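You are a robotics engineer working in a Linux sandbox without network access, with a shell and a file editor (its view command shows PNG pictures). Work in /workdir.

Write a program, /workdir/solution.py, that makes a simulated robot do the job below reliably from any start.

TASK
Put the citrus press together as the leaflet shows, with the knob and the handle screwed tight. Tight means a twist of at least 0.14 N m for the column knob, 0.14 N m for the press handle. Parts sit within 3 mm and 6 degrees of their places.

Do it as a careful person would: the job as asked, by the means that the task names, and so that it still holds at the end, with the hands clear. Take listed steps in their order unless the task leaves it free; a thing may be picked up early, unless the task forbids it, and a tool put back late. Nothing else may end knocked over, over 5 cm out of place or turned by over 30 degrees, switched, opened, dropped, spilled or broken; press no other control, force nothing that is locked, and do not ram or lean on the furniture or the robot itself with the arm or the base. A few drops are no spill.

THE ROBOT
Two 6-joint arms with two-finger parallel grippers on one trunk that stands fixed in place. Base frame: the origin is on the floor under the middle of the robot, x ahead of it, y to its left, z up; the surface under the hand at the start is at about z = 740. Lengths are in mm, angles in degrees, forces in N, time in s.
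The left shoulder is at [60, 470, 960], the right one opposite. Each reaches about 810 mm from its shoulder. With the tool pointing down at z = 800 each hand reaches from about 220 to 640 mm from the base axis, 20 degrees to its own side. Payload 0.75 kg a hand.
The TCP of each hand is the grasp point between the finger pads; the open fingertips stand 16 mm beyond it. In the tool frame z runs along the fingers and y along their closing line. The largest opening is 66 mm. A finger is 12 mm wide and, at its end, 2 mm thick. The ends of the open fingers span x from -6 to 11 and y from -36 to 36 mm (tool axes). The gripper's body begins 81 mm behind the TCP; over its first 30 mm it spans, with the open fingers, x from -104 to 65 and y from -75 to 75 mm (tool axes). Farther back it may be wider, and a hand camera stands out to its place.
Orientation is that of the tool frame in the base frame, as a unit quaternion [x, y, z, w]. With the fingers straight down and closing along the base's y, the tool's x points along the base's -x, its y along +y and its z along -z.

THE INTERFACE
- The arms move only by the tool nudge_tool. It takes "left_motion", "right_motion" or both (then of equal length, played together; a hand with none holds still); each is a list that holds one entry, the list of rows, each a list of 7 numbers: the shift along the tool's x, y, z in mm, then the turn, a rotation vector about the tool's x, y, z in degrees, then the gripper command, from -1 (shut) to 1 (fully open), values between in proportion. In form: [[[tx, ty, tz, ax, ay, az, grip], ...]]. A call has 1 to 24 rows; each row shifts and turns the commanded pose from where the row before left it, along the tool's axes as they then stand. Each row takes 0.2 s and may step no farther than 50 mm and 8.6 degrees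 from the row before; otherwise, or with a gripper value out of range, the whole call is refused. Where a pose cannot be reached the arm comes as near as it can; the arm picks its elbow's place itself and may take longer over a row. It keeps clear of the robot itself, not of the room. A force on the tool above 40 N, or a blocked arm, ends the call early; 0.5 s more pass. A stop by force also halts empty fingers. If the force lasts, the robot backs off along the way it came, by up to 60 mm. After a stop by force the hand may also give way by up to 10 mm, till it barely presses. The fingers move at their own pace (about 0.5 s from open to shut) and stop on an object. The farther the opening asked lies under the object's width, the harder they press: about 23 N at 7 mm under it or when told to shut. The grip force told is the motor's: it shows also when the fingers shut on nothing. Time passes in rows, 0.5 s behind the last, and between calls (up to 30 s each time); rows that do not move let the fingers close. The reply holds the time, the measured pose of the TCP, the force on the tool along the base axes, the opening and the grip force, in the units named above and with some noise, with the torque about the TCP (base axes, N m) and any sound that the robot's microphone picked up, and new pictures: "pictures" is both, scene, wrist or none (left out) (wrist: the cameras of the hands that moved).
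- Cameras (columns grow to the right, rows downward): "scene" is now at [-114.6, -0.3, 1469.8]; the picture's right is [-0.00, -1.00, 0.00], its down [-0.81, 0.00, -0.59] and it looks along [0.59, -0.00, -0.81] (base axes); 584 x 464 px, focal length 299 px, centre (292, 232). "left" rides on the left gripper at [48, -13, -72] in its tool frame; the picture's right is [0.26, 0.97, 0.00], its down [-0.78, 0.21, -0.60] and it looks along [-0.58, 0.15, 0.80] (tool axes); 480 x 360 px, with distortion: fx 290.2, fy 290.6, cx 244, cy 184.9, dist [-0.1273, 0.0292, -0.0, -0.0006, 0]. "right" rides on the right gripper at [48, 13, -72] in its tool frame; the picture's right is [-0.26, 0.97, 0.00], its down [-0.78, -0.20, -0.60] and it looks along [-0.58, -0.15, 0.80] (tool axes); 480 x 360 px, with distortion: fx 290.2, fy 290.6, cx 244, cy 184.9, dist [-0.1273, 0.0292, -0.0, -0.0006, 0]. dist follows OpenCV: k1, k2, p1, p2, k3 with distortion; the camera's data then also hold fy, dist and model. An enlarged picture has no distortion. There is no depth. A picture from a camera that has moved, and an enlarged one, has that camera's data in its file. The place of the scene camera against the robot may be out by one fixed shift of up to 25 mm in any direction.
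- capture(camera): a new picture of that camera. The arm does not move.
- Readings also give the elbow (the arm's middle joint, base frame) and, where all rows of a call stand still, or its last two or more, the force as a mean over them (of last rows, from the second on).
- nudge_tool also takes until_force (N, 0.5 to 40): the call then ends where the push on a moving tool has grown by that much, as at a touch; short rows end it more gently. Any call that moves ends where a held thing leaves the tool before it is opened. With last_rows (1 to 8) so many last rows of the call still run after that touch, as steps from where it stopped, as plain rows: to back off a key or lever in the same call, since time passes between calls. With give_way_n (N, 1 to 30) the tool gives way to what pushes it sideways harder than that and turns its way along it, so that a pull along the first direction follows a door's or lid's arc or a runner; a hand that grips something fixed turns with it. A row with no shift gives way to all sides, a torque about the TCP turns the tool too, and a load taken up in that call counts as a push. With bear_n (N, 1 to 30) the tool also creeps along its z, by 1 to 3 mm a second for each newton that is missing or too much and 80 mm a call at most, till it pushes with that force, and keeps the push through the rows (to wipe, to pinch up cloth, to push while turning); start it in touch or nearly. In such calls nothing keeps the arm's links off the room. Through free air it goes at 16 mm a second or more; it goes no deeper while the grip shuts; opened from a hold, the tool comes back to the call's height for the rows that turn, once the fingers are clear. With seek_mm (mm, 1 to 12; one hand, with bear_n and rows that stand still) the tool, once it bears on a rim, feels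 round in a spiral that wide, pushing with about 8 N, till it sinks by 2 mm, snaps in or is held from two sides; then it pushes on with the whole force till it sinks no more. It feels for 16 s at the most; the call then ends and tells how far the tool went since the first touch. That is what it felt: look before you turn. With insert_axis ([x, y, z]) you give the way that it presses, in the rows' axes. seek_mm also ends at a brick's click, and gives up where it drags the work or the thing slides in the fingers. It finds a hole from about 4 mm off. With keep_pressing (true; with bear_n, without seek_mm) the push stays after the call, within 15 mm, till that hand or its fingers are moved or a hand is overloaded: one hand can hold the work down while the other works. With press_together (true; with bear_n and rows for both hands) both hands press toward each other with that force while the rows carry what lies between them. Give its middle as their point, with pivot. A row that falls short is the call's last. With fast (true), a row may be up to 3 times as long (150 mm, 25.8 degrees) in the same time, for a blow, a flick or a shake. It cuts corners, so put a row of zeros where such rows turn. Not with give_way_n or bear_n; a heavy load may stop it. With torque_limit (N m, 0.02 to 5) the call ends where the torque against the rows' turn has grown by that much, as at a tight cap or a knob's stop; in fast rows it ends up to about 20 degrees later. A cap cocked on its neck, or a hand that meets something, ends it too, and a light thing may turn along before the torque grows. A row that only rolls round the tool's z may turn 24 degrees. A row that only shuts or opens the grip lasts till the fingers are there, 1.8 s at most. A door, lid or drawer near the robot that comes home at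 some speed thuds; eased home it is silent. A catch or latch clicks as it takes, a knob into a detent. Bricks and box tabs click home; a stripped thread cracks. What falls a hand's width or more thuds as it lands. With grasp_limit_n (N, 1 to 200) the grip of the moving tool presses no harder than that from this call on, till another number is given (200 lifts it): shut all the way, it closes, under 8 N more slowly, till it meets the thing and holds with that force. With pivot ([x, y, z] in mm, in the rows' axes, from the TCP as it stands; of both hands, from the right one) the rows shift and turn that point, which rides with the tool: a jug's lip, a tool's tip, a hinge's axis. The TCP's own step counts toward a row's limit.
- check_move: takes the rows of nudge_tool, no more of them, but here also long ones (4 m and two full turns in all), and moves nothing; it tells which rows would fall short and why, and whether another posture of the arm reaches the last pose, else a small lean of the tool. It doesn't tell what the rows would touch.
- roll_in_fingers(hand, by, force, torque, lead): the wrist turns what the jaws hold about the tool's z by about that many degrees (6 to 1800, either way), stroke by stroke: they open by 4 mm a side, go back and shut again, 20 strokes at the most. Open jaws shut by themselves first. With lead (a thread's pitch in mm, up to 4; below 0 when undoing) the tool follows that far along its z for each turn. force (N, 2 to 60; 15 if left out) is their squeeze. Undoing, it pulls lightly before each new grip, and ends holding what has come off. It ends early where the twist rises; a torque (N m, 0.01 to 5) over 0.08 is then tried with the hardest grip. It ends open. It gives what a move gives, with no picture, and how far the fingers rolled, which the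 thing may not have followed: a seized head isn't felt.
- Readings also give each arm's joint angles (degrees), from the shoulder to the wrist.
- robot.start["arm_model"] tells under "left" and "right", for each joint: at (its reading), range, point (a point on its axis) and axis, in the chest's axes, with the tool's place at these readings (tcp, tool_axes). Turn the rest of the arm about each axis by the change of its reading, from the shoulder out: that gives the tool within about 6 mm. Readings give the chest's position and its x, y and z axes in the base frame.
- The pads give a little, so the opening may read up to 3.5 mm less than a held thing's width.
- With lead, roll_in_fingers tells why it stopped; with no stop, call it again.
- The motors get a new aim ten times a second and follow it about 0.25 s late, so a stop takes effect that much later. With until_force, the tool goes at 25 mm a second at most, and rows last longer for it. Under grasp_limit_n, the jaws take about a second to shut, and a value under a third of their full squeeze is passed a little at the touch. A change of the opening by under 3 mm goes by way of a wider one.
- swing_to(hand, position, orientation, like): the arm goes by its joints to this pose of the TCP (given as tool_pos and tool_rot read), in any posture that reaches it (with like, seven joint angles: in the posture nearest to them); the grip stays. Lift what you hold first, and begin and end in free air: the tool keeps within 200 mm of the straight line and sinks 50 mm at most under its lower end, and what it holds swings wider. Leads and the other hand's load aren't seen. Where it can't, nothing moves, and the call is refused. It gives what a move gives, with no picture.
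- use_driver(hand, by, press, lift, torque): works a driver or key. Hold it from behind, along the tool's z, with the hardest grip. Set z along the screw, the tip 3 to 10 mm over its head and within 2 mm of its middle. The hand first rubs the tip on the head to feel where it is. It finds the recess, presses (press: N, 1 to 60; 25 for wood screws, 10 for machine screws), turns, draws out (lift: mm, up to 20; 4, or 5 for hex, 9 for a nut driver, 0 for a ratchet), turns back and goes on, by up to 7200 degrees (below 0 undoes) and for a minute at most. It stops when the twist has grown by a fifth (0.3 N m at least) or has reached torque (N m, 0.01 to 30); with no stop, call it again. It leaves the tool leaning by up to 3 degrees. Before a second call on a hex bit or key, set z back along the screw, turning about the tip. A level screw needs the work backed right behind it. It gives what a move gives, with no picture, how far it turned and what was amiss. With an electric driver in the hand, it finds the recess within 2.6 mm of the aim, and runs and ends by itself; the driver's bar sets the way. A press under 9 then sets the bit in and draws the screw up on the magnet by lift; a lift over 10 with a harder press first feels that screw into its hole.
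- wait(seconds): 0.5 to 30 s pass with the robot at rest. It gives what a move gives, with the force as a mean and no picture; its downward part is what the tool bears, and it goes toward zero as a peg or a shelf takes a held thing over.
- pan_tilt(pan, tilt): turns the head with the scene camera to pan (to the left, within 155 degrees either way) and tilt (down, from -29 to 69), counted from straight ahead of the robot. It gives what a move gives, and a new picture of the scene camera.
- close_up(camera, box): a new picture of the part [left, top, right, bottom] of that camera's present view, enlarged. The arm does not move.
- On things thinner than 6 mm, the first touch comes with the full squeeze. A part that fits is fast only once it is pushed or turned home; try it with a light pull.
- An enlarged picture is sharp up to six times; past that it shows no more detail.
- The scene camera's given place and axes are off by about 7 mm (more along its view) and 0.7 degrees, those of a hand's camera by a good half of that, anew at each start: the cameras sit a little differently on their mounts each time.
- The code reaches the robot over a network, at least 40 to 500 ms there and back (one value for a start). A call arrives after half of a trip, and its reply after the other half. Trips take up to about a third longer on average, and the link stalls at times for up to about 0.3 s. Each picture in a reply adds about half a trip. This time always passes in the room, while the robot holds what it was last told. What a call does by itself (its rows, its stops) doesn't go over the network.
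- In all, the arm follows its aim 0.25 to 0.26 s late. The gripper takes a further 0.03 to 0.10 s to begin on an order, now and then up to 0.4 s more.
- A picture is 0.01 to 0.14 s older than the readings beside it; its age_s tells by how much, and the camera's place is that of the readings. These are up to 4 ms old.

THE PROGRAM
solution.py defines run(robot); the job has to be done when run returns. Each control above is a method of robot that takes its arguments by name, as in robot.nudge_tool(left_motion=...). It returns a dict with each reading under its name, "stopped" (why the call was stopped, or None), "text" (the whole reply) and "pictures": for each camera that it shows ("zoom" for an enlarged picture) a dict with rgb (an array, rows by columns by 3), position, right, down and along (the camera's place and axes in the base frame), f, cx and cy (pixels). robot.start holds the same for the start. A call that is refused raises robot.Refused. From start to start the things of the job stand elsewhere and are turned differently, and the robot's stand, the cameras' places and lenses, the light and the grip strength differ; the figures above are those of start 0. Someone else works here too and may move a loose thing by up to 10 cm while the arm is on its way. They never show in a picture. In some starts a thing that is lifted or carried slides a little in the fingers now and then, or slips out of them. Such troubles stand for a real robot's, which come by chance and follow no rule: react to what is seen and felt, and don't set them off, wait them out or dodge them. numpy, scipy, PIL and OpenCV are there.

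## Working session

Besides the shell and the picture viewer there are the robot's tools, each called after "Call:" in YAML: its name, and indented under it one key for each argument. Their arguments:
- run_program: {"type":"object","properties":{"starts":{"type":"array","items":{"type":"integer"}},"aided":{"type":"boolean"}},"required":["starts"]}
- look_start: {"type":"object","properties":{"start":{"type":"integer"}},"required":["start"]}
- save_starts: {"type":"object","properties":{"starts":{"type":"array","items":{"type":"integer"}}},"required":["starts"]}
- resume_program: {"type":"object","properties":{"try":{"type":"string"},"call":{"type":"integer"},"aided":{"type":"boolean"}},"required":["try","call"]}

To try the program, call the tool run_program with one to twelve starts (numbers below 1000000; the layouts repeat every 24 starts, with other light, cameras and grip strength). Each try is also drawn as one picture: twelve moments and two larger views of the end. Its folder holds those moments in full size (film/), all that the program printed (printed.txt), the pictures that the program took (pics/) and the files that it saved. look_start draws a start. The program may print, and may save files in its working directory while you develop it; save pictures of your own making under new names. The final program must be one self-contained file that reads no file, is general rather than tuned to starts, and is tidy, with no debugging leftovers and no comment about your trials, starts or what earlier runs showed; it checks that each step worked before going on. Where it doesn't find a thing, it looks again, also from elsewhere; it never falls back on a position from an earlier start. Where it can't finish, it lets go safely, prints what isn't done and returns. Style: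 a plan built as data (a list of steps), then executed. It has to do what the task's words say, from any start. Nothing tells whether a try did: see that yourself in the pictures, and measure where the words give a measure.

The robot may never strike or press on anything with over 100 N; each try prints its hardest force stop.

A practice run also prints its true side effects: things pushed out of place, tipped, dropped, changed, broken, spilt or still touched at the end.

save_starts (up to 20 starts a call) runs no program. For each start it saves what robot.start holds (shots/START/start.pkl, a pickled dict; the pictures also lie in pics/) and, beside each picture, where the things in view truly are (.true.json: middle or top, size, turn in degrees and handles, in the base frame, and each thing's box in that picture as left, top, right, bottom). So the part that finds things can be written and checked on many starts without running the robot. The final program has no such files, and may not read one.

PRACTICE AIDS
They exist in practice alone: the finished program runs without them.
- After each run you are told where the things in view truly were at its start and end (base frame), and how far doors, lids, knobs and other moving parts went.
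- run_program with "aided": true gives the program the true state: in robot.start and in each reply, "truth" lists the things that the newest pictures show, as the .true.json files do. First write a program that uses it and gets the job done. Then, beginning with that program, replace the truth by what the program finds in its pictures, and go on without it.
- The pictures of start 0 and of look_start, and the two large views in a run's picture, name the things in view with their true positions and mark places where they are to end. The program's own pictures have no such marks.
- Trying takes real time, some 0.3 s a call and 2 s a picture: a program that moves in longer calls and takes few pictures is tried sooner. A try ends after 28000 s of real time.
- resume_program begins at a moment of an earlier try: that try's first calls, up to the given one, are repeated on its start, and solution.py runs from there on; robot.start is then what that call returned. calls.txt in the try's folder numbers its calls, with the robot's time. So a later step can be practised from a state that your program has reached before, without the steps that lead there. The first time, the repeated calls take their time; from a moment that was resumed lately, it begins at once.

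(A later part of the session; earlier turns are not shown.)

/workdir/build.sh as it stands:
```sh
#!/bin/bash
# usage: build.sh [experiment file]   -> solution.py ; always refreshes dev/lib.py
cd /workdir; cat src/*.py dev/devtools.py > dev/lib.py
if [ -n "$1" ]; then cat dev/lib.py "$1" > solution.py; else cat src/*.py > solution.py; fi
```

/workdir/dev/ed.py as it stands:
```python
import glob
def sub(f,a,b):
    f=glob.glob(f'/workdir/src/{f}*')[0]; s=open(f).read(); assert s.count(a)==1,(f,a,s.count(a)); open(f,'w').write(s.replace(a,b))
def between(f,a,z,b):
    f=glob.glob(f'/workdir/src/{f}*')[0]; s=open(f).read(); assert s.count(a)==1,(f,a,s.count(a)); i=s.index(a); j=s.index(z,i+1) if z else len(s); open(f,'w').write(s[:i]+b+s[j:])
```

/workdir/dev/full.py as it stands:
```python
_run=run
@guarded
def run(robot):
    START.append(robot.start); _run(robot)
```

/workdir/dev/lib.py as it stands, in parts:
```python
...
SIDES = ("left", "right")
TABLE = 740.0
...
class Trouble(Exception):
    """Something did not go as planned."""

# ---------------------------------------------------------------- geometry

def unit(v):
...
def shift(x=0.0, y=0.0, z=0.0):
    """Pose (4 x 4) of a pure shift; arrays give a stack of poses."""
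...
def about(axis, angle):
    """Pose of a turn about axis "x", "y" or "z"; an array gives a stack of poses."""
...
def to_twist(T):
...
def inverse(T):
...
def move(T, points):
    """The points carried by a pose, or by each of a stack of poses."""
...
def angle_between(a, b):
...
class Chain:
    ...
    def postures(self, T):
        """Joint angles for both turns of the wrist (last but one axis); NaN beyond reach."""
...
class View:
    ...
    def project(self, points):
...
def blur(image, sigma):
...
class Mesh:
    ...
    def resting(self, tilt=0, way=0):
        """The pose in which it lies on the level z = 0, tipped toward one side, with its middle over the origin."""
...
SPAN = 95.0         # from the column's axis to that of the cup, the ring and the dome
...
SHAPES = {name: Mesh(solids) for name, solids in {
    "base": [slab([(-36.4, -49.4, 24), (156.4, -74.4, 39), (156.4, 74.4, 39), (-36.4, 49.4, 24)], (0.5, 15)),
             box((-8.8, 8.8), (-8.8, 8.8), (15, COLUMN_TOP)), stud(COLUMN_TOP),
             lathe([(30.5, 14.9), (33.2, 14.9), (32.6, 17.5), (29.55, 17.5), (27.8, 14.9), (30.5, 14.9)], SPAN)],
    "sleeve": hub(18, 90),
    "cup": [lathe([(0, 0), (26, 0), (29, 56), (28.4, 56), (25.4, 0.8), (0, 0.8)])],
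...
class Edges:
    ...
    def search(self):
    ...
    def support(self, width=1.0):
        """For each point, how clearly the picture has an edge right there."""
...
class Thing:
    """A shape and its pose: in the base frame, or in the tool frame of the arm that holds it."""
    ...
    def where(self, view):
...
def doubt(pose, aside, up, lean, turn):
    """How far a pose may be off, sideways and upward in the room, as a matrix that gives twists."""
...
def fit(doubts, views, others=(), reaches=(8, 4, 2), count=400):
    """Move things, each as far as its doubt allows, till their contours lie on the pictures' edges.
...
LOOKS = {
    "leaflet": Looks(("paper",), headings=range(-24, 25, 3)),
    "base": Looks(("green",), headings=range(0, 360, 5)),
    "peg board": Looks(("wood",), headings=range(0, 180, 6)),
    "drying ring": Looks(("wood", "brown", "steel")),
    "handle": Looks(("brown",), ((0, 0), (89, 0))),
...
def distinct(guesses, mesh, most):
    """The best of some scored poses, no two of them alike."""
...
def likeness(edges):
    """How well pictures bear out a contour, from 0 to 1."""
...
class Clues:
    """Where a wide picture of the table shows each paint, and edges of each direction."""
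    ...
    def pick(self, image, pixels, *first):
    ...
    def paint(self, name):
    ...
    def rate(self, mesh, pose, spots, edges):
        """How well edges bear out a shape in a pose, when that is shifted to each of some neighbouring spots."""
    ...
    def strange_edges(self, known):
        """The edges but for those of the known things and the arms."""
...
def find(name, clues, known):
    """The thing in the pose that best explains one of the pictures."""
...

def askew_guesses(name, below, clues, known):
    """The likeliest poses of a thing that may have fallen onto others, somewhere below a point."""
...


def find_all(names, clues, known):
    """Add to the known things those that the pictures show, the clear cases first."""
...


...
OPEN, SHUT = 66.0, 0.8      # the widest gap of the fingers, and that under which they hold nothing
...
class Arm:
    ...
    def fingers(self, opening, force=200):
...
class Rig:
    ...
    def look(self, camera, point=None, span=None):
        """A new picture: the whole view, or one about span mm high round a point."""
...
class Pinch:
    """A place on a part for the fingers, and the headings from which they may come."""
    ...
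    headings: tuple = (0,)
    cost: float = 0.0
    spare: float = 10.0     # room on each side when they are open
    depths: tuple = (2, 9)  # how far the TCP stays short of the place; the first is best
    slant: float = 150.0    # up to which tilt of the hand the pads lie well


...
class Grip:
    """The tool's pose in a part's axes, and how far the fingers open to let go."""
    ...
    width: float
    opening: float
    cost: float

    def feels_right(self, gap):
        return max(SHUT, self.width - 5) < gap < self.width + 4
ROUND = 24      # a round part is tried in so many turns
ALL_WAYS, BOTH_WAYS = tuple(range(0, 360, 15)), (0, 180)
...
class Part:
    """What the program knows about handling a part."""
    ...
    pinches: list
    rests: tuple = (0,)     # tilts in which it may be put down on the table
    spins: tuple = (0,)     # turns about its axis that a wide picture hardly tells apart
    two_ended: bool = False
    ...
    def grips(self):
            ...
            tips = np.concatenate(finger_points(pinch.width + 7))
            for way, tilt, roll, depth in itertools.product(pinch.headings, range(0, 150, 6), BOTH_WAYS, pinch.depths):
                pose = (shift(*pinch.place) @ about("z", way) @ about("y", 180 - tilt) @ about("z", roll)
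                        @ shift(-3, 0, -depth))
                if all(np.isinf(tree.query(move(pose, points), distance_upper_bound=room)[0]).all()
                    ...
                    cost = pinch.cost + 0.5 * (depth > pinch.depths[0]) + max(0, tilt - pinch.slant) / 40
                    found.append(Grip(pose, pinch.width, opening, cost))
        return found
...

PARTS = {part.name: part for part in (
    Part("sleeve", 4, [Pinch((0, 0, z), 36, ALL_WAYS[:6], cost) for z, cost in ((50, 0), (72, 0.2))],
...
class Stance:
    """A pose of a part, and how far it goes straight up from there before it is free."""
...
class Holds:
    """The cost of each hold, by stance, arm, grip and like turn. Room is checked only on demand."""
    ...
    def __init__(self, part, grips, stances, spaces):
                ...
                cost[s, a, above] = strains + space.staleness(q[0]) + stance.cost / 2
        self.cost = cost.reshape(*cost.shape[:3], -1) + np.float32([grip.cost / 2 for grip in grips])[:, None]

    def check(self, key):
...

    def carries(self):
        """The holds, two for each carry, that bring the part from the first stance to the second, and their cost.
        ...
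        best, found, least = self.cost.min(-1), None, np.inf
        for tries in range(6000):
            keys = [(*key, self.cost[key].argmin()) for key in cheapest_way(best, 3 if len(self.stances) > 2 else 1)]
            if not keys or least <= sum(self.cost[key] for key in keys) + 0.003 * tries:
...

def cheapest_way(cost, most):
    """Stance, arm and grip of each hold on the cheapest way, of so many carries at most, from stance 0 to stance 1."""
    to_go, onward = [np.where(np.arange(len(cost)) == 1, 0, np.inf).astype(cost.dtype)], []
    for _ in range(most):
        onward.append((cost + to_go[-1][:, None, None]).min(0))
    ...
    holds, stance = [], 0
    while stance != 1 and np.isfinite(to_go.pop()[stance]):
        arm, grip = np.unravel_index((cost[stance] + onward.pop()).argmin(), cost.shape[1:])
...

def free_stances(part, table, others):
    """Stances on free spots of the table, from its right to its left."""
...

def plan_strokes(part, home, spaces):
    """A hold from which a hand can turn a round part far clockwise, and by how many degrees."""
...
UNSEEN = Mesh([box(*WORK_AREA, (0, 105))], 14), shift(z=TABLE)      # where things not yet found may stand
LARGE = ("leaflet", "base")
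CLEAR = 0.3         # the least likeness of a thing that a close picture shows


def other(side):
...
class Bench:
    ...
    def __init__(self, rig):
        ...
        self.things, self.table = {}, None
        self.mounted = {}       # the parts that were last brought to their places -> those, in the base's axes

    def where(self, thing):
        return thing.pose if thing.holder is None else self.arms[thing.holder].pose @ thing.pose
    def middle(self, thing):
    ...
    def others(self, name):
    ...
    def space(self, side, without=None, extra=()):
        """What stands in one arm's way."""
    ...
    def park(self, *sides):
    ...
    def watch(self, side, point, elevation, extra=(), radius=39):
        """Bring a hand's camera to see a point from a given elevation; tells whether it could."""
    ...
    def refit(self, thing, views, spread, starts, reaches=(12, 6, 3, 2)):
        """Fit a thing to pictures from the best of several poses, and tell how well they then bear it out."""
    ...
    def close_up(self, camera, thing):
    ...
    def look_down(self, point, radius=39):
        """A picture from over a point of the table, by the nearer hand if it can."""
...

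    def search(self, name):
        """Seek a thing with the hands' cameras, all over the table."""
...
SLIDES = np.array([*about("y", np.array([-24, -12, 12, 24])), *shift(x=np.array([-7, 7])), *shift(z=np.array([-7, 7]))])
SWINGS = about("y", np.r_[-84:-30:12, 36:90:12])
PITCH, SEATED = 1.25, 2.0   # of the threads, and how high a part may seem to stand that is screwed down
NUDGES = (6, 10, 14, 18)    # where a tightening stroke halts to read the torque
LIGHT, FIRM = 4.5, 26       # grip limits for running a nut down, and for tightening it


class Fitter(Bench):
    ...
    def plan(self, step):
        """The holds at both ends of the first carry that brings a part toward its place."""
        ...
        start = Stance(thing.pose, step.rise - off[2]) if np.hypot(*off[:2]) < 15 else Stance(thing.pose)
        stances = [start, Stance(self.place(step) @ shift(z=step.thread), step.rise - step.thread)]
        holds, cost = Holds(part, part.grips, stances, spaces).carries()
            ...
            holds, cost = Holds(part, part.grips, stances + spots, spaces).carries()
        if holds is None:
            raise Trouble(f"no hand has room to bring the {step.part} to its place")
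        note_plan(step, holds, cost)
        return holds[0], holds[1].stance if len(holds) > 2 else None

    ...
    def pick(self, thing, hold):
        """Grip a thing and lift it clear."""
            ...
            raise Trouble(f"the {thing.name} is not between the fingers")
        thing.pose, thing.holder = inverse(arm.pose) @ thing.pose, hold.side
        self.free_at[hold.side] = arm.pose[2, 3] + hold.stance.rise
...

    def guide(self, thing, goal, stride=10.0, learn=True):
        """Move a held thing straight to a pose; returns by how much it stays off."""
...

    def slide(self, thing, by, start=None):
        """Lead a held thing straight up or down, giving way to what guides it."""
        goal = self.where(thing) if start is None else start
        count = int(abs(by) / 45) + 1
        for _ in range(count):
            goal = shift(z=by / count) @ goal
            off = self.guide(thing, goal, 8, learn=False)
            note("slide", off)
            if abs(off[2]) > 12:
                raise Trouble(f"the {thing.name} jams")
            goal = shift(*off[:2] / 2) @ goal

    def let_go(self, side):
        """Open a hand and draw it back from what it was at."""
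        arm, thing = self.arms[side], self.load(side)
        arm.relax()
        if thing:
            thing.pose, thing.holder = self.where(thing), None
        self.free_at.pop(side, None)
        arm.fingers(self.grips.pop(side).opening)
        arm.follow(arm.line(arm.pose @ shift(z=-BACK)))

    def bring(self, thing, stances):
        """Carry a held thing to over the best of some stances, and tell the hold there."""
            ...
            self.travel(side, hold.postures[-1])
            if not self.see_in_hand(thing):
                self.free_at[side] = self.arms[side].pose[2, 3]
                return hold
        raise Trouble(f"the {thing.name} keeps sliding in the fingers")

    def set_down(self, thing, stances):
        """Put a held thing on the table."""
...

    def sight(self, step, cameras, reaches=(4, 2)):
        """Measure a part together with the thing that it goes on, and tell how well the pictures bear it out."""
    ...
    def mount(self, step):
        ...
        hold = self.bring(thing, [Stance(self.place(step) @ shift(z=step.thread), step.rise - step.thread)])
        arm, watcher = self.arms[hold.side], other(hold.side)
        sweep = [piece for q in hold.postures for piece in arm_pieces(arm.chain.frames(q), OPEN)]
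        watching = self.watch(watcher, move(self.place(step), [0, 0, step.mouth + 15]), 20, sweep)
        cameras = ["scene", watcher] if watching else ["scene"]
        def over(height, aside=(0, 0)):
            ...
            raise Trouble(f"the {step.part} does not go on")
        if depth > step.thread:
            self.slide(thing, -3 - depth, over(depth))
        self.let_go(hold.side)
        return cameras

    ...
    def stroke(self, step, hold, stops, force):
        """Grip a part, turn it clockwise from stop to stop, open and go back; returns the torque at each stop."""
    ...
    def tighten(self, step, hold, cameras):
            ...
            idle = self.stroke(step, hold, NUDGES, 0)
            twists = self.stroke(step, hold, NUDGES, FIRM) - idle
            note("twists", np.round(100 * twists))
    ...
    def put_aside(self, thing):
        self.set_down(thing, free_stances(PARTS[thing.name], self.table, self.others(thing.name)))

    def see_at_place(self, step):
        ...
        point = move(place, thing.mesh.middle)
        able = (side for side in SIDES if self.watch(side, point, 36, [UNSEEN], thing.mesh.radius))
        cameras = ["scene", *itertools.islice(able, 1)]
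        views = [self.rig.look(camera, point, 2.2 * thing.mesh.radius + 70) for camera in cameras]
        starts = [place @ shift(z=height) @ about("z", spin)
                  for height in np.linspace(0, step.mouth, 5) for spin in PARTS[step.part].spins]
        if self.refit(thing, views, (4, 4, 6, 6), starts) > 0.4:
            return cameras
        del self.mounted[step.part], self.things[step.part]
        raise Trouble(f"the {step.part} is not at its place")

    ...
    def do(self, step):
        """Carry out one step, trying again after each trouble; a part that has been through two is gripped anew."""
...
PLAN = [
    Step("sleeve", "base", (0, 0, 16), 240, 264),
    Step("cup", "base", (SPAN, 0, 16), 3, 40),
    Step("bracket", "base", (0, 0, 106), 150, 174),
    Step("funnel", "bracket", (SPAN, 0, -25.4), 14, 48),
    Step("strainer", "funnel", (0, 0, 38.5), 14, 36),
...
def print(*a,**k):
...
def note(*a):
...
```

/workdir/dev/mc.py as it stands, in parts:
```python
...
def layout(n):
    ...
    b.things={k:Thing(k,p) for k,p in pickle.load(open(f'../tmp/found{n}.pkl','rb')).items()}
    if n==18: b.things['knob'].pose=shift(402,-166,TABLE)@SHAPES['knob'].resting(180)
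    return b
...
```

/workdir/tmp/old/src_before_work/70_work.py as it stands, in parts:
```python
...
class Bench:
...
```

```bash
cd /workdir/dev && python3 - <<'E'
from ed import *
# ---- finder
between('45','def askew_guesses(','def find_all(','''def find_askew(name, start, clues, known):
    """The thing in the pose that best explains two pictures, when it has fallen from a point onto whatever is below."""
    mesh, first, views = SHAPES[name], clues[0], [c.view for c in clues]
    edges = [c.strange_edges(known) for c in clues]
    spots = np.mgrid[-100:101:4, -100:101:4, 20:min(start[2] - TABLE, 300) + 40:40].reshape(3, -1).T + [*start[:2], TABLE]
    tint = first.pick(blur(first.paint(name), 0.3 * mesh.radius / first.scale), first.view.project(spots))
    spots = spots[tint >= min(0.15, tint.max())]
    steepest, spins = (45, range(0, 360, 12)) if LOOKS[name].headings.stop == 360 > 9 * LOOKS[name].headings.step else (180, [0])
    guesses = []
    for tilt, spin in itertools.product(range(0, steepest + 1, 15), spins):
        for way in np.linspace(0, 360, int(23 * np.sin(np.radians(tilt))) + 1, endpoint=False):
            turn = about("z", way) @ about("y", tilt) @ about("z", spin - way) @ shift(*-mesh.middle)
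            for spot in spots[first.rate(mesh, turn, spots, edges[0]).argsort()[-2:]]:
                sight = spot + np.arange(-54, 55, 3)[:, None] * unit(spot - first.view.eye)
                score = sum(c.rate(mesh, turn, sight, e) for c, e in zip(clues, edges))
                guesses.append((score.max(), shift(*sight[score.argmax()]) @ turn))
    found = []
    for _, pose in distinct(guesses, mesh, 16):
        thing = Thing(name, pose)
        contours = fit({thing: doubt(pose, 5, 5, 10, 10)}, views, known, (12, 6, 3, 2))[thing]
        thing.score = likeness(contours)
        found.append((sum((e.support() - 0.3).sum() for e in contours) * (1 + 0.1 * thing.pose[2, 2]), thing))
    return max(found, key=lambda pair: pair[0])[1]


''')
sub('45','''    steepest, spins = (45, range(0, 360, 12)) if LOOKS[name].headings.stop == 360 > 9 * LOOKS[name].headings.step else (180, [0])
''','''    steepest, spins = (45, range(0, 360, 12)) if len(LOOKS[name].headings) > 9 else (180, [0])
''')
# ---- grips
sub('55','''    slant: float = 150.0    # up to which tilt of the hand the pads lie well
''','''    slant: float = 180.0    # up to which tilt of the hand the pads lie well
    makeshift: bool = False     # good only for moving the part on the table
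''')
sub('55','''    opening: float
    cost: float
''','''    opening: float
    cost: float
    makeshift: bool
''')
sub('55','''    rests: tuple = (0,)     # tilts in which it may be put down on the table
''','''    rests: tuple = ((0, 0),)    # how it may be put down on the table: tilt, and toward which of its sides
    leans: tuple = ()           # tilts from which it falls into the first of these when let go
''')
sub('55','range(0, 150, 6), BOTH_WAYS','range(0, 181, 6), BOTH_WAYS')
sub('55','Grip(pose, pinch.width, opening, cost))','Grip(pose, pinch.width, opening, cost, pinch.makeshift))')
between('55','PARTS = {','# ------','''def on_ring(angle):
    """A pinch across the bracket's ring."""
    place = move(shift(SPAN) @ about("z", angle), [44, 0, 8])
    return Pinch(place, 8, (angle - 90, angle + 90), 1.5, 14, (10, 13), makeshift=True)


PARTS = {part.name: part for part in (
    Part("sleeve", 4, [Pinch((0, 0, z), 36, ALL_WAYS[:6], cost) for z, cost in ((50, 0), (72, 0.2))],
         spins=ALL_WAYS[:6], two_ended=True),
    Part("cup", ROUND, [Pinch((0, 0, 44), 56.7, cost=0.3), Pinch((0, 27.7, 47), 2.6, BOTH_WAYS, 0.6, slant=24),
                        Pinch((0, 0, 22), 54.4, cost=0.6)], rests=((0, 0), (87, 0), (180, 0))),
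    Part("bracket", 1, [Pinch((0, 0, 18), 42, ALL_WAYS, 0.3), Pinch((34, 0, 7), 21.6, BOTH_WAYS),
                        *map(on_ring, range(-120, 121, 30))],
         rests=((0, 0), (171.6, 180)), leans=((60, 0), (60, 90), (50, 180), (60, 270))),
    Part("funnel", ROUND, [Pinch((0, 45, 49), 2.6, BOTH_WAYS, depths=(9,), slant=30),
                           Pinch((0, 0, 3), 12, cost=1.5, depths=(6, 10), makeshift=True)],
         rests=((37, 0), (180, 0)), leans=((80, 0),)),
    Part("strainer", ROUND, [Pinch((0, 0, 11), 46.5, spare=5.5), Pinch((0, 0, 17), 43.5, cost=1.5, spare=7, makeshift=True)],
         leans=((40, 0),)),
    Part("spring", ROUND, [Pinch((0, 0, z), 35.4, cost=cost) for z, cost in ((42, 0), (58, 0.2))],
         spins=ALL_WAYS[::3], two_ended=True),
    Part("head", 1, [Pinch((0, 0, 28), 42, ALL_WAYS, 1.0), Pinch((46, 0, 37), 22, BOTH_WAYS),
                     Pinch((0, 0, 22), 42, ALL_WAYS[::2], 1.5, makeshift=True),
                     Pinch((76, 0, 39), 22, BOTH_WAYS, 1.0, depths=(9,), makeshift=True)],
         leans=((30, 90), (30, 270))),
    Part("knob", ROUND, [Pinch((0, 0, 21.5), 32.5), Pinch((0, 0, 8), 23.6, cost=0.8, spare=13, makeshift=True)],
         rests=((0, 0), (73, 0), (180, 0))),
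    Part("handle", ROUND, [Pinch((0, 0, z), 26, cost=cost) for z, cost in ((55, 0), (78, 0.1))]),
)}


''')
sub('55','''    cost: float = 0.0

    def tools''','''    cost: float = 0.0
    fussy: bool = False     # whether it calls for a true grip

    def tools''')
sub('55','''        self.cost = cost.reshape(*cost.shape[:3], -1) + np.float32([grip.cost / 2 for grip in grips])[:, None]
''','''            cost[s] += np.reshape([grip.cost / 2 + 6 * (grip.makeshift and stance.fussy) for grip in grips], (-1, 1, 1))
        self.cost = cost.reshape(*cost.shape[:3], -1)
''')
between('55','    def carries(self):','        for tries in','''    def carries(self, goals=1):
        """The holds, two for each carry, that bring the part from the first stance to a goal, and their cost.

        The goals are the next stances. In the further ones it may be put down, for another grip or the other hand.
        """
        best, found, least = self.cost.min(-1), None, np.inf
''')
sub('55','cheapest_way(best, 3 if len(self.stances) > 2 else 1)]','cheapest_way(best, goals, 3 if len(best) > 1 + goals else 1)]')
between('55','def cheapest_way(','    for _ in range(most)','''def cheapest_way(cost, goals, most):
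    """Stance, arm and grip of each hold on the cheapest way, of so many carries at most, from stance 0 to a goal."""
    to_go, onward = [np.full(len(cost), np.inf, cost.dtype)], []
    to_go[0][1:1 + goals] = 0
''')
sub('55','while stance != 1 and','while not 0 < stance <= goals and')
between('55','def free_stances(','def plan_strokes','''def free_stances(part, rests, table, others, cost=2.0):
    """Stances on free spots of the table, from its right to its left."""
    mesh = SHAPES[part.name]
    radius = np.linalg.norm((mesh.hull - mesh.middle)[:, :2], axis=1).max()
    spots = table.spots(15, 0.7 * radius + 20)
    room = cKDTree(np.concatenate([move(thing.pose, thing.mesh.skin)[:, :2] for thing in others])).query(spots[:, :2])[0] - radius
    fitness = np.where(room > 15, 2 * np.minimum(room, 50), -np.inf)
    best = {(fitness - np.linalg.norm(spots - [380, y, TABLE], axis=1)).argmax() for y in (-250, -120, 0, 120, 250)}
    return [Stance(shift(*spots[k]) @ about("z", turn) @ mesh.resting(tilt, way), cost=cost + tilt / 90)
            for k in best for tilt, way in rests for turn in range(0, 360 // (1 if tilt % 180 else part.turns), 30)]


''')
between('70','        stances = [start, Stance(self.place','        if holds is None','''        goal = Stance(self.place(step) @ shift(z=step.thread), step.rise - step.thread, fussy=True)
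        holds, cost = Holds(part, part.grips, [start, goal], spaces).carries()
        if cost > 3:
            rests, leans = (free_stances(part, ways, self.table, self.others(step.part)) for ways in (part.rests, part.leans))
            holds, cost = Holds(part, part.grips, [start, goal, *rests], spaces).carries()
            if leans and not holds and thing.pose[2, 2] < 0:
                holds, cost = Holds(part, part.grips, [start, *leans, *rests], spaces).carries(len(leans))
''')
sub('70','''        return holds[0], holds[1].stance if len(holds) > 2 else None''','''        return holds[0], None if holds[1].stance is goal else holds[1].stance''')
sub('70','''        self.set_down(thing, free_stances(PARTS[thing.name], self.table, self.others(thing.name)))''',
'''        """Put a held thing down on a free spot: as it rests best or, if need be, as it hangs in the hand."""
        part, (x, y, z) = PARTS[thing.name], self.where(thing)[2, :3]
        as_held = [np.degrees([np.arccos(np.clip(z, -1, 1)), np.arctan2(-y, -x)])]
        self.set_down(thing, [stance for rests, cost in ((part.rests, 0), (part.leans, 4), (as_held, 8))
                              for stance in free_stances(part, rests, self.table, self.others(thing.name), cost)])''')
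E
cd .. && ./build.sh dev/full.py && cd dev && export OMP_NUM_THREADS=1 OPENBLAS_NUM_THREADS=1 && python3 -c "
from load import *
for p in PARTS.values(): t=time.time(); print(p.name,len(p.grips),sum(g.makeshift for g in p.grips),round(time.time()-t,1))
" && (python3 mc.py fallen 2,4,6,13,15,23,33,38,42 > ../tmp/a.txt 2>&1 & python3 mc.py fallen 47,51,56,66,69,74,75,78,83,87 > ../tmp/b.txt 2>&1; wait); cat ../tmp/a.txt ../tmp/b.txt
```

```text
sleeve 1488 0 1.8
cup 284 0 0.5
bracket 2463 986 5.0
funnel 60 24 0.2
strainer 58 30 0.2
spring 248 0 0.3
head 1844 715 4.4
knob 124 0 0.2
handle 244 0 0.3
fallen 2 L 19 bracket [358. 316.] T172 L156w22 2.6 17s
fallen 4 L 16 strainer [ 487. -141.] T131 NONE 1s
fallen 6 L 10 head [455. 560.] T128 L102w42 8.3 5s
fallen 13 L 20 strainer [ 510. -157.] T131 R90w44 3.7 5s
fallen 15 L 21 head [482. 393.] T128 NONE 4s
fallen 23 L 0 spring [660. 145.] T90 NONE 3s
fallen 33 L 20 head [347. 441.] T128 NONE 4s
fallen 38 L 5 bracket [386. 351.] T172 L156w22 2.1 8s
fallen 42 L 2 head [415. 457.] T128 NONE 4s
fallen 47 L 2 bracket [431.  80.] T172 L156w22 2.0 13s
fallen 51 L 8 head [458. 531.] T128 NONE 7s
fallen 56 L 8 bracket [510. 360.] T172 L150w22 2.1 7s
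fallen 66 L 21 funnel [ 372. -305.] T180 R138w12 3.5 5s
fallen 69 L 1 head [460. 331.] T128 L102w42 8.2 1s
fallen 74 L 4 bracket [610. 260.] T172 L144w42 3.9 5s
fallen 75 L 15 funnel [390. -83.] T180 R138w12 3.5 3s
fallen 78 L 16 head [535. 399.] T128 NONE 3s
fallen 83 L 17 bracket [740. 239.] T0 L36w8,L54w42 7.9 5s
fallen 87 L 14 head [659. 228.] T128 NONE 3s
```

```bash
cd /workdir/dev && python3 - <<'E'
from ed import *
sub('55','Pinch((0, 0, 22), 42, ALL_WAYS[::2], 1.5, makeshift=True)','Pinch((0, 0, 11), 42, ALL_WAYS, 1.5, 7, (2,), makeshift=True)')
sub('55','''                     Pinch((76, 0, 39), 22, BOTH_WAYS, 1.0, depths=(9,), makeshift=True)],
         leans=((30, 90), (30, 270))),''','''                     Pinch((76, 0, 39), 22, BOTH_WAYS, 1.0, depths=(9,), makeshift=True)],
         leans=((35, 90), (35, 270))),''')
E
cd .. && ./build.sh dev/full.py && cd dev && export OMP_NUM_THREADS=1 OPENBLAS_NUM_THREADS=1 && (python3 mc.py fallen 4,6,15,33,42 > ../tmp/a.txt 2>&1 & python3 mc.py fallen 51,69,78,87 > ../tmp/b.txt 2>&1; wait); cat ../tmp/a.txt ../tmp/b.txt
python3 - <<'E'
from mc import *
for n,name in ((18,'knob'),(23,'bracket')):
    b=layout(n); k=[s.part for s in PLAN].index(name)
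    for s in PLAN[:k]: b.things[s.part].pose=b.place(s)
    lib.note_plan=lambda step,holds,cost: print(n,name,[(d(h),round(angle_between(h.stance.pose[:3,2],np.array([0,0,1.])))) for h in holds],cost)
    t=time.time()
    try: b.plan(PLAN[k])
    except Trouble as e: print(e)
    print(time.time()-t)
E
```

```text
fallen 4 L 16 strainer [ 487. -141.] T131 NONE 2s
fallen 6 L 10 head [455. 560.] T128 L102w42 7.5 7s
fallen 15 L 21 head [482. 393.] T128 L90w42 3.2 3s
fallen 33 L 20 head [347. 441.] T128 NONE 4s
fallen 42 L 2 head [415. 457.] T128 L90w42 2.7 3s
fallen 51 L 8 head [458. 531.] T128 L84w42 2.9 11s
fallen 69 L 1 head [460. 331.] T128 L102w42 7.5 1s
fallen 78 L 16 head [535. 399.] T128 L102w42 8.2 1s
fallen 87 L 14 head [659. 228.] T128 L90w42 7.9 1s
no hand has room to bring the knob to its place
1.030574083328247
23 bracket [('L30w8', 0), ('L30w8', 0), ('L54w42', 0), ('L54w42', 0)] 8.025708
10.183273792266846
```

```bash
cd /workdir/dev && python3 - <<'E'
from mc import *
b=layout(18); name='knob'; k=7
for s in PLAN[:k]: b.things[s.part].pose=b.place(s)
print({n:b.middle(t).round() for n,t in b.things.items()})
part=PARTS['knob']; print(sorted({(g.width,round(angle_between(g.pose[:3,2],np.array([0,0,-1.])))) for g in part.grips}))
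spaces={s:b.space(s,'knob') for s in SIDES}
H=Holds(part,part.grips,[Stance(b.things['knob'].pose)],spaces)
print(np.isfinite(H.cost).sum((0,2,3)))
res=[]
for key in np.argwhere(np.isfinite(H.cost)):
    h=H.check(tuple(key)); sp=spaces[h.side]; r=np.array([sp.room(q,h.grip.opening) for q in h.postures]).min(0); res.append((min(r[0]-2.3,r[1]-5),d(h),r,H.cost[tuple(key)]))
for r in sorted(res,key=lambda r:-r[0])[:12]: print(r)
E
```

```text
{'leaflet': array([ 628., -170.,  873.]), 'base': array([386., 133., 874.]), 'peg board': array([ 491., -192.,  750.]), 'drying ring': array([ 329., -160.,  760.]), 'handle': array([ 417., -235.,  789.]), 'bracket': array([385., 133., 860.]), 'head': array([389., 132., 976.]), 'sleeve': array([446., 124., 801.]), 'funnel': array([352., 138., 846.]), 'strainer': array([352., 138., 880.]), 'cup': array([352., 138., 784.]), 'spring': array([446., 124., 911.]), 'knob': array([ 402., -166.,  754.])}
[(32.5, 0), (32.5, 6), (32.5, 12), (32.5, 18), (32.5, 24), (32.5, 30), (32.5, 36), (32.5, 42), (32.5, 48), (32.5, 54), (32.5, 60), (32.5, 66), (32.5, 72), (32.5, 78), (32.5, 84), (32.5, 90), (32.5, 96), (32.5, 102), (32.5, 108), (32.5, 114), (32.5, 120), (32.5, 126), (32.5, 132), (32.5, 138), (32.5, 144), (32.5, 150), (32.5, 156), (32.5, 162), (32.5, 168), (32.5, 174), (32.5, 180)]
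[0 0]
```

```bash
cd /workdir/dev && python3 - <<'E'
from ed import *
sub('55','''Pinch((0, 0, 8), 23.6, cost=0.8, spare=13, makeshift=True)],''','''Pinch((0, 0, 17), 32.5, cost=1.0, depths=(9,), makeshift=True),
                         Pinch((0, 0, 5), 23.6, cost=1.5, spare=13, depths=(10,), makeshift=True)],''')
E
sed -i 's/shift(402,-166,TABLE)/shift(395,-163,TABLE)/' mc.py; cd .. && ./build.sh dev/full.py && cd dev && python3 - <<'E'
from mc import *
b=layout(18); name='knob'; k=7
for s in PLAN[:k]: b.things[s.part].pose=b.place(s)
part=PARTS['knob']; print(sorted({(g.width,g.cost,round(angle_between(g.pose[:3,2],np.array([0,0,-1.])))) for g in part.grips if g.makeshift}))
spaces={s:b.space(s,'knob') for s in SIDES}
H=Holds(part,part.grips,[Stance(b.things['knob'].pose)],spaces)
print(np.isfinite(H.cost).sum((0,2,3)))
res=[]
for key in np.argwhere(np.isfinite(H.cost)):
    h=H.check(tuple(key)); sp=spaces[h.side]; r=np.array([sp.room(q,h.grip.opening) for q in h.postures]).min(0); res.append((min(r[0]-2.3,r[1]-5),d(h),r,H.cost[tuple(key)]))
for r in sorted(res,key=lambda r:-r[0])[:12]: print(r)
lib.note_plan=lambda step,holds,cost: print([(d(h),round(angle_between(h.stance.pose[:3,2],np.array([0,0,1.])))) for h in holds],cost)
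t=time.time();b.plan(PLAN[7]);print(time.time()-t)
E
```

```text
[(23.6, 1.5, 78), (23.6, 1.5, 84), (23.6, 1.5, 90), (23.6, 1.5, 96), (23.6, 1.5, 102), (23.6, 1.5, 108), (23.6, 1.5, 114), (23.6, 1.5, 120), (23.6, 1.5, 126), (23.6, 1.5, 132), (23.6, 1.5, 138), (23.6, 1.5, 144), (23.6, 1.5, 150), (23.6, 1.5, 156), (23.6, 1.5, 162), (23.6, 1.5, 168), (23.6, 1.5, 174), (23.6, 1.5, 180), (32.5, 1.0, 0), (32.5, 1.0, 6), (32.5, 1.0, 12), (32.5, 1.0, 18), (32.5, 1.0, 24), (32.5, 1.0, 30), (32.5, 1.0, 36), (32.5, 1.0, 42), (32.5, 1.0, 48), (32.5, 1.0, 54), (32.5, 1.0, 60), (32.5, 1.0, 66), (32.5, 1.0, 72), (32.5, 1.0, 78), (32.5, 1.0, 84), (32.5, 1.0, 90), (32.5, 1.0, 96), (32.5, 1.0, 102), (32.5, 1.0, 108), (32.5, 1.0, 114), (32.5, 1.0, 120), (32.5, 1.0, 126), (32.5, 1.0, 132), (32.5, 1.0, 138), (32.5, 1.0, 144), (32.5, 1.0, 150), (32.5, 1.0, 156), (32.5, 1.0, 162), (32.5, 1.0, 168), (32.5, 1.0, 174), (32.5, 1.0, 180)]
[   8 1183]
(np.float64(6.723597287449256), 'R168w24', array([ 9.02, 21.91]), np.float32(1.5295358))
(np.float64(6.723597287449231), 'R168w24', array([ 9.02, 21.91]), np.float32(0.7509302))
(np.float64(6.633438882087732), 'R162w24', array([ 8.93, 17.34]), np.float32(0.85776097))
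(np.float64(6.50401792036813), 'R150w24', array([ 8.8 , 14.13]), np.float32(1.1057186))
(np.float64(6.50401792036813), 'R150w24', array([ 8.8 , 14.13]), np.float32(1.5025132))
(np.float64(6.356578210975878), 'R156w24', array([ 8.66, 18.23]), np.float32(0.8733489))
(np.float64(6.356578210975878), 'R156w24', array([ 8.66, 18.23]), np.float32(1.9406128))
(np.float64(6.062530336256631), 'R150w24', array([ 8.36, 18.05]), np.float32(2.1682906))
(np.float64(6.06253033625659), 'R150w24', array([ 8.36, 18.05]), np.float32(1.3443009))
(np.float64(6.043176906460519), 'R168w24', array([ 8.34, 12.9 ]), np.float32(1.0962155))
(np.float64(6.0348704709200165), 'R168w24', array([ 8.33, 15.78]), np.float32(0.87651324))
(np.float64(5.772042656570572), 'R162w24', array([ 8.07, 11.1 ]), np.float32(1.2974709))Traceback (most recent call last):
  File "<stdin>", line 13, in <module>
  File "/workdir/dev/lib.py", line 1751, in plan
    raise Trouble(f"no hand has room to bring the {step.part} to its place")
lib.Trouble: no hand has room to bring the knob to its place
```

```bash
cd /workdir/dev && python3 - <<'E'
from mc import *
b=layout(18); name='knob'; k=7; step=PLAN[7]
for s in PLAN[:k]: b.things[s.part].pose=b.place(s)
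part=PARTS['knob']; spaces={s:b.space(s,'knob') for s in SIDES}
rests=free_stances(part,part.rests,b.table,b.others('knob'))
goal=Stance(b.place(step) @ shift(z=step.thread), step.rise - step.thread, fussy=True)
H=Holds(part,part.grips,[Stance(b.things['knob'].pose),goal,*rests],spaces)
best=H.cost.min(-1); tl=np.array([round(angle_between(s.pose[:3,2],np.array([0,0,1.]))) for s in H.stances])
gt=np.array([round(angle_between(g.pose[:3,2],np.array([0,0,-1.]))) for g in part.grips]); gc=np.array([g.cost for g in part.grips])
for t in (0,73,180):
    ok=np.isfinite(best[2:][tl[2:]==t]).any((0,1))
    for c in np.unique(gc): print(t,c,np.unique(gt[ok&(gc==c)]))
E
```

```text
0 0.0 [ 0  6 12 18 24 30 36 42 48 54 60]
0 0.5 [ 0  6 12 18 24 30 36 42 48 54 60]
0 1.0 [ 0  6 12 18 24 30 36 42 48 54 60]
0 1.5 []
73 0.0 [ 18  24  30  36  42  48  54  60  66  72  78  84  90  96 102 108 114 120 126 132]
73 0.5 [ 12  18  24  30  36  42  48  54  60  66  72  78  84  90  96 102 108 114 120 126 132]
73 1.0 [ 18  24  30  36  42  48  54  60  66  72  78  84  90  96 102 108 114 120 126 132]
73 1.5 [ 78  84  90  96 102 108 114 120 126 132]
180 0.0 []
180 0.5 []
180 1.0 [126 132 138 144 150 156 162 168 174 180]
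180 1.5 [132 138 144 150 156 162 168 174 180]
```

```bash
cd /workdir/dev && python3 - <<'E'
from ed import *
sub('55','''         rests=((0, 0), (73, 0), (180, 0))),''','''         rests=((0, 0), (73, 0), (180, 0)), leans=((102, 0),)),''')
sub('55','''rests=((0, 0), (87, 0), (180, 0))),''','''rests=((0, 0), (87, 0), (180, 0)), leans=((98, 0),)),''')
sub('55','# tilts from which it falls into the first of these when let go','# tilts from which it falls into a better rest when let go')
E
cd .. && ./build.sh dev/full.py && cd dev && python3 - <<'E'
from mc import *
b=layout(18); name='knob'; k=7
for s in PLAN[:k]: b.things[s.part].pose=b.place(s)
lib.note_plan=lambda step,holds,cost: print([(d(h),round(angle_between(h.stance.pose[:3,2],np.array([0,0,1.])))) for h in holds],cost)
t=time.time();b.plan(PLAN[7]);print(time.time()-t)
E
export OMP_NUM_THREADS=1 OPENBLAS_NUM_THREADS=1; (timeout 560 python3 mc.py fallen 90:190 > ../tmp/a.txt 2>&1 & timeout 560 python3 mc.py fallen 190:290 > ../tmp/b.txt 2>&1; wait); wc -l ../tmp/a.txt ../tmp/b.txt; grep -h "NONE\|Error" ../tmp/a.txt ../tmp/b.txt
```

```text
[('R156w32', 180), ('R156w32', 102)] 4.1529207
19.25123119354248
  100 ../tmp/a.txt
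  100 ../tmp/b.txt
  200 total
fallen 112 L 4 strainer [612. -87.] T131 NONE 2s
fallen 148 L 2 strainer [ 443. -210.] T131 NONE 8s
fallen 166 L 21 strainer [545.  -5.] T131 NONE 3s
fallen 175 L 17 strainer [ 555. -159.] T131 NONE 1s
fallen 220 L 18 strainer [499.  30.] T131 NONE 2s
fallen 224 L 19 handle [ 357. -290.] T89 NONE 6s
fallen 229 L 12 strainer [493. -80.] T131 NONE 6s
fallen 249 L 16 head [589. 417.] T128 NONE 4s
fallen 256 L 10 strainer [455. -56.] T131 NONE 2s
fallen 276 L 14 head [686. 259.] T128 NONE 2s
fallen 283 L 3 strainer [451. -53.] T131 NONE 1s
```

```bash
cd /workdir/dev && python3 - <<'E'
from ed import *
sub('55','''    makeshift: bool = False     # good only for moving the part on the table
''','''    bank: float = 0.0       # angle of the closing line against the part's level
    makeshift: bool = False     # good only for moving the part on the table
''')
sub('55','''                pose = (shift(*pinch.place) @ about("z", way) @ about("y", 180 - tilt) @ about("z", roll)
                        @ shift(-3, 0, -depth))''','''                pose = (shift(*pinch.place) @ about("x", pinch.bank) @ about("z", way) @ about("y", 180 - tilt)
                        @ about("z", roll) @ shift(-3, 0, -depth))''')
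sub('55','''Pinch((0, 0, 11), 46.5, spare=5.5), Pinch((0, 0, 17), 43.5, cost=1.5, spare=7, makeshift=True)],
         leans=((40, 0),)),''','''Pinch((0, 0, 11), 46.5, spare=5.5),
                             Pinch((0, -37, 0.5), 2.6, BOTH_WAYS, 1.5, depths=(9,), slant=30, bank=90, makeshift=True)],
         leans=((45, 0),)),''')
E
cd .. && ./build.sh dev/full.py && cd dev;export OMP_NUM_THREADS=1 OPENBLAS_NUM_THREADS=1; (timeout 560 python3 mc.py fallen 4,13,112,148,166 > ../tmp/a.txt 2>&1 & timeout 560 python3 mc.py fallen 175,220,229,256,283 > ../tmp/b.txt 2>&1; wait); cat ../tmp/a.txt ../tmp/b.txt
```

```text
fallen 4 L 16 strainer [ 487. -141.] T131 NONE 2s
fallen 13 L 20 strainer [ 510. -157.] T131 R90w3 2.8 11s
fallen 112 L 4 strainer [612. -87.] T131 NONE 3s
fallen 148 L 2 strainer [ 443. -210.] T131 R90w3 2.9 13s
fallen 166 L 21 strainer [545.  -5.] T131 NONE 14s
fallen 175 L 17 strainer [ 555. -159.] T131 NONE 1s
fallen 220 L 18 strainer [499.  30.] T131 R90w3 2.9 7s
fallen 229 L 12 strainer [493. -80.] T131 NONE 28s
fallen 256 L 10 strainer [455. -56.] T131 R90w3 3.5 11s
fallen 283 L 3 strainer [451. -53.] T131 R90w3 3.2 9s
```

```bash
cd /workdir/dev && python3 - <<'E'
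from ed import *
sub('60','''        self.mounted = {}       # the parts that were last brought to their places -> those, in the base's axes
''','''        self.mounted = {}       # the parts that were last brought to their places -> those, in the base's axes
        self.fell = {}          # the parts that went astray -> the points from which they did
''')
between('60','    def search(self, name):',None,'''    def look_across(self, point, radius):
        """The cameras that show a point from two sides, once a hand has been brought to watch it."""
        able = (side for side in SIDES if self.watch(side, point, 40, [UNSEEN], radius))
        return ["scene", *itertools.islice(able, 1)]

    def settle(self, thing):
        """Settle from two sides how a thing lies, and tell how well the pictures bear that out."""
        self.park(*SIDES)
        views = [self.close_up("scene", thing), *self.look_down(self.middle(thing), thing.mesh.radius)]
        poses = [thing.pose]
        if thing.score < 0.7:
            found = find(thing.name, [Clues(views[-1], self.table)], self.others(thing.name))
            note("again", thing.name, round(found.score, 2))
            if found.score > CLEAR and np.linalg.norm(self.middle(found) - self.middle(thing)) < 40:
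                poses.append(found.pose)
        starts = [pose @ about("z", spin) for pose in poses for spin in PARTS[thing.name].spins]
        return self.refit(thing, views, (4, 1, 0.5 if thing.pose[2, 2] > 0.99 else 4, 6), starts)

    def suspects(self, name):
        """Where a loose part may be: where it was last seen, askew below where it fell, or anywhere on the table."""
        if name in self.things:
            yield self.things[name]
        if name in self.fell:
            self.park(*SIDES)
            start = self.fell[name]
            point = (start + [*start[:2], TABLE]) / 2
            views = [self.rig.look("scene", point, 400), *map(self.rig.look, self.look_across(point, 80)[1:])]
            thing = find_askew(name, start, [Clues(view, self.table) for view in views], self.others(name))
            note_fit(self, [thing], views, "askew", f"{thing.score:.2f} {self.middle(thing)}")
            if thing.score > FAIR:
                yield thing
        for y, x in itertools.product((0, -200, 200, -400, 400), (380, 580)):
            for view in self.look_down(np.array([x, y, TABLE])):
                thing = find(name, [Clues(view, self.table)], self.others(name))
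                note("search", name, x, y, round(thing.score, 2))
                if thing.score > FAIR:
                    yield thing

    def locate(self, name):
        """Find a loose part. The longer that takes, the less clear a likeness will do."""
        best = None
        for count, thing in enumerate(self.suspects(name)):
            score = self.settle(thing)
            if not best or score > best[0] + 0.05:
                best = score, thing
            if best[0] > (0.58 if count == 0 and name in self.fell else FAIR):
                break
        if not best or best[0] < CLEAR:
            self.things.pop(name, None)
            raise Trouble(f"the {name} is nowhere to be seen")
        self.things[name] = best[1]
''')
sub('60','''CLEAR = 0.3         # the least likeness of a thing that a close picture shows
''','''CLEAR, FAIR = 0.3, 0.4      # the least likeness of a thing that is known to be there, and of one that is sought
''')
E
```

```text
(no output)
```

```bash
cd /workdir/dev && python3 - <<'E'
from ed import *
between('60','    def suspects(self, name):',None,'''    def look_below(self, name, start):
        """Seek a thing that has fallen from a point, and may lie askew on others."""
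        self.park(*SIDES)
        point = (start + [*start[:2], TABLE]) / 2
        views = [self.rig.look("scene", point, 400), *map(self.rig.look, self.look_across(point, 80)[1:])]
        thing = find_askew(name, start, [Clues(view, self.table) for view in views], self.others(name))
        note_fit(self, [thing], views, "askew", f"{thing.score:.2f} {self.middle(thing)}")
        return thing

    def search(self, name):
        """What the hands' cameras take for a thing, all over the table."""
        for y, x in itertools.product((0, -200, 200, -400, 400), (380, 580)):
            for view in self.look_down(np.array([x, y, TABLE])):
                thing = find(name, [Clues(view, self.table)], self.others(name))
                note("search", name, x, y, round(thing.score, 2))
                if thing.score > FAIR:
                    yield thing

    def locate(self, name):
        """Find a loose part: where it was last seen, below where it fell, or anywhere on the table."""
        scores = {None: CLEAR}
        if name in self.things:
            scores[self.things[name]] = self.settle(self.things[name])
        if name in self.fell and max(scores.values()) < 0.6:
            thing = self.look_below(name, self.fell[name])
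            if thing.score > max(FAIR, *scores.values()):
                scores[thing] = min(thing.score, self.settle(thing)) - 0.05
        suspects = self.search(name)
        while max(scores.values()) < FAIR and (thing := next(suspects, None)):
            scores[thing] = self.settle(thing)
        self.things[name] = max(scores, key=scores.get)
        if self.things[name] is None:
            del self.things[name]
            raise Trouble(f"the {name} is nowhere to be seen")
''')
# ---- Fitter
sub('70','''SWINGS = about("y", np.r_[-84:-30:12, 36:90:12])
''','''SWINGS = about("y", np.r_[-84:-30:12, 36:90:12])
SINKS = shift(z=-np.arange(14, 60, 14))     # and how far down, in the room
''')
sub('70','''LIGHT, FIRM = 4.5, 26       # grip limits for running a nut down, and for tightening it
''','''LIGHT, EASY = 4.5, 8.0      # grip limits for running a nut down, and for a part that binds
FIRM = 830.0                # grip limit for tightening, times the part's width; it slips before the press turns
''')
sub('70','''self.stroke(step, hold, NUDGES, FIRM)''','''self.stroke(step, hold, NUDGES, FIRM / hold.grip.width)''')
between('70','''        thing.pose, thing.holder = inverse(arm.pose) @ thing.pose, hold.side''','    def guide(','''        gripped = inverse(arm.pose) @ thing.pose
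        thing.pose, thing.holder = gripped, hold.side
        self.free_at[hold.side] = arm.pose[2, 3] + hold.stance.rise
        self.fell.pop(thing.name, None)
        if not self.lift(thing) or np.linalg.norm(move(thing.pose - gripped, thing.mesh.middle)) > 10:
            if thing.name not in self.mounted:
                self.lower(thing, tool @ thing.pose)
                raise Trouble(f"the {thing.name} slid in the fingers")

    def lift(self, thing):
        """Bring a gripped thing straight up till it is free; tells whether it can then be made out in the fingers."""
        side, arm = thing.holder, self.arms[thing.holder]
        if side in self.free_at and arm.gap > SHUT:
            if not self.slide(thing, self.free_at[side] - arm.pose[2, 3]):
                self.let_go(side)
                raise Trouble(f"the {thing.name} does not come free")
            del self.free_at[side]
            arm.fingers(0)
        return self.see_in_hand(thing, PARTS[thing.name].spins)

    def see_in_hand(self, thing, spins=(0,)):
        """Measure a held thing anew; tells whether it could be made out. A hand that has lost it is opened."""
        side, arm, before = thing.holder, self.arms[thing.holder], thing.pose
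        views = [self.rig.look(side), self.close_up("scene", thing)]
        if arm.gap < SHUT:
            self.fell[thing.name] = self.middle(thing)
            del self.things[thing.name]
            self.let_go(side)
            raise Trouble(f"the {thing.name} is not in the hand")
        near = [*SLIDES @ before, *before @ about("z", np.array(spins[1:]))]
        far = [*SWINGS @ before, *inverse(arm.pose) @ SINKS @ arm.pose @ before]
        for enough, starts in ((0.5, []), (FAIR, near), (CLEAR, far)):
            if self.refit(thing, views, (3, 3, 4, 5), [thing.pose, *starts], (16, 8, 4, 2)) > enough:
                note("in hand", to_twist(thing.pose @ inverse(before)))
                return True
        thing.pose = before
        return False

''')
between('70','    def slide(self','    def let_go(','''    def slide(self, thing, by, start=None):
        """Lead a held thing straight up or down, giving way to what guides it; tells whether it went.

        Where it binds on the press, an easy grip lets it line itself up.
        """
        goal = self.where(thing) if start is None else start
        count = int(abs(by) / 45) + 1
        for _ in range(count):
            goal = shift(z=by / count) @ goal
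            off = self.guide(thing, goal, 8, learn=False)
            note("slide", off)
            if thing.name in self.mounted and off[2] * -np.sign(by) > 6:
                self.arms[thing.holder].fingers(0, EASY)
                off = self.guide(thing, goal, 8, learn=False)
                note("eased", off)
            if abs(off[2]) > 15:
                return False
            goal = shift(*off[:2] / 2) @ goal
        return True

''')
sub('70','''            if not self.see_in_hand(thing):
                self.free_at''','''            self.see_in_hand(thing)
            if np.abs(to_twist(thing.pose @ grip.pose)).max() < 5:
                self.free_at''')
between('70','    def set_down(self','    def sight(','''    def lower(self, thing, goal):
        """Lower a held thing toward a pose till it meets something, and let go."""
        for height in (36, 22, 10, -3):
            if self.guide(thing, shift(z=height) @ goal, 4, learn=False)[2] > 6:
                break
        self.fell[thing.name] = self.middle(thing)
        self.let_go(thing.holder)

    def set_down(self, thing, stances):
        """Put a held thing on the table."""
        self.mounted.pop(thing.name, None)
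        hold = self.bring(thing, stances)
        self.lower(thing, hold.stance.pose @ hold.turn)
        thing.pose = shift(z=TABLE - move(thing.pose, thing.mesh.hull)[:, 2].min()) @ thing.pose

''')
sub('70','''        arm, watcher = self.arms[hold.side], other(hold.side)
        sweep = [piece for q in hold.postures for''','''        arm, watcher = self.arms[hold.side], other(hold.side)
        arm.tried.append(hold.postures[0])
        sweep = [piece for q in hold.postures for''')
sub('70','''        if depth > step.thread:
            self.slide(thing, -3 - depth, over(depth))
        self.let_go(hold.side)
''','''        if depth > step.thread and not self.slide(thing, -3 - depth, over(depth)):
            raise Trouble(f"the {step.part} jams")
        arm.tried.pop()
        self.let_go(hold.side)
''')
sub('70','''        able = (side for side in SIDES if self.watch(side, point, 36, [UNSEEN], thing.mesh.radius))
        cameras = ["scene", *itertools.islice(able, 1)]
''','''        cameras = self.look_across(point, thing.mesh.radius)
''')
sub('70','''                  for height in np.linspace(0, step.mouth, 5) for spin in PARTS[step.part].spins]
        if self.refit(thing, views, (4, 4, 6, 6), starts) > 0.4:
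            return cameras
        del self.mounted[step.part], self.things[step.part]
''','''                  for height in np.linspace(0, min(step.mouth, 48), 5) for spin in PARTS[step.part].spins]
        if self.refit(thing, views, (4, 4, 6, 6), starts) > FAIR:
            return cameras
        self.fell.setdefault(step.part, point + [0, 0, step.rise])
        self.started.discard(step.part)
        del self.mounted[step.part], self.things[step.part]
''')
E
grep -n "fell" ../src/70*
```

```text
84:        self.fell.pop(thing.name, None)
106:            self.fell[thing.name] = self.middle(thing)
177:        self.fell[thing.name] = self.middle(thing)
343:        self.fell.setdefault(step.part, point + [0, 0, step.rise])
```

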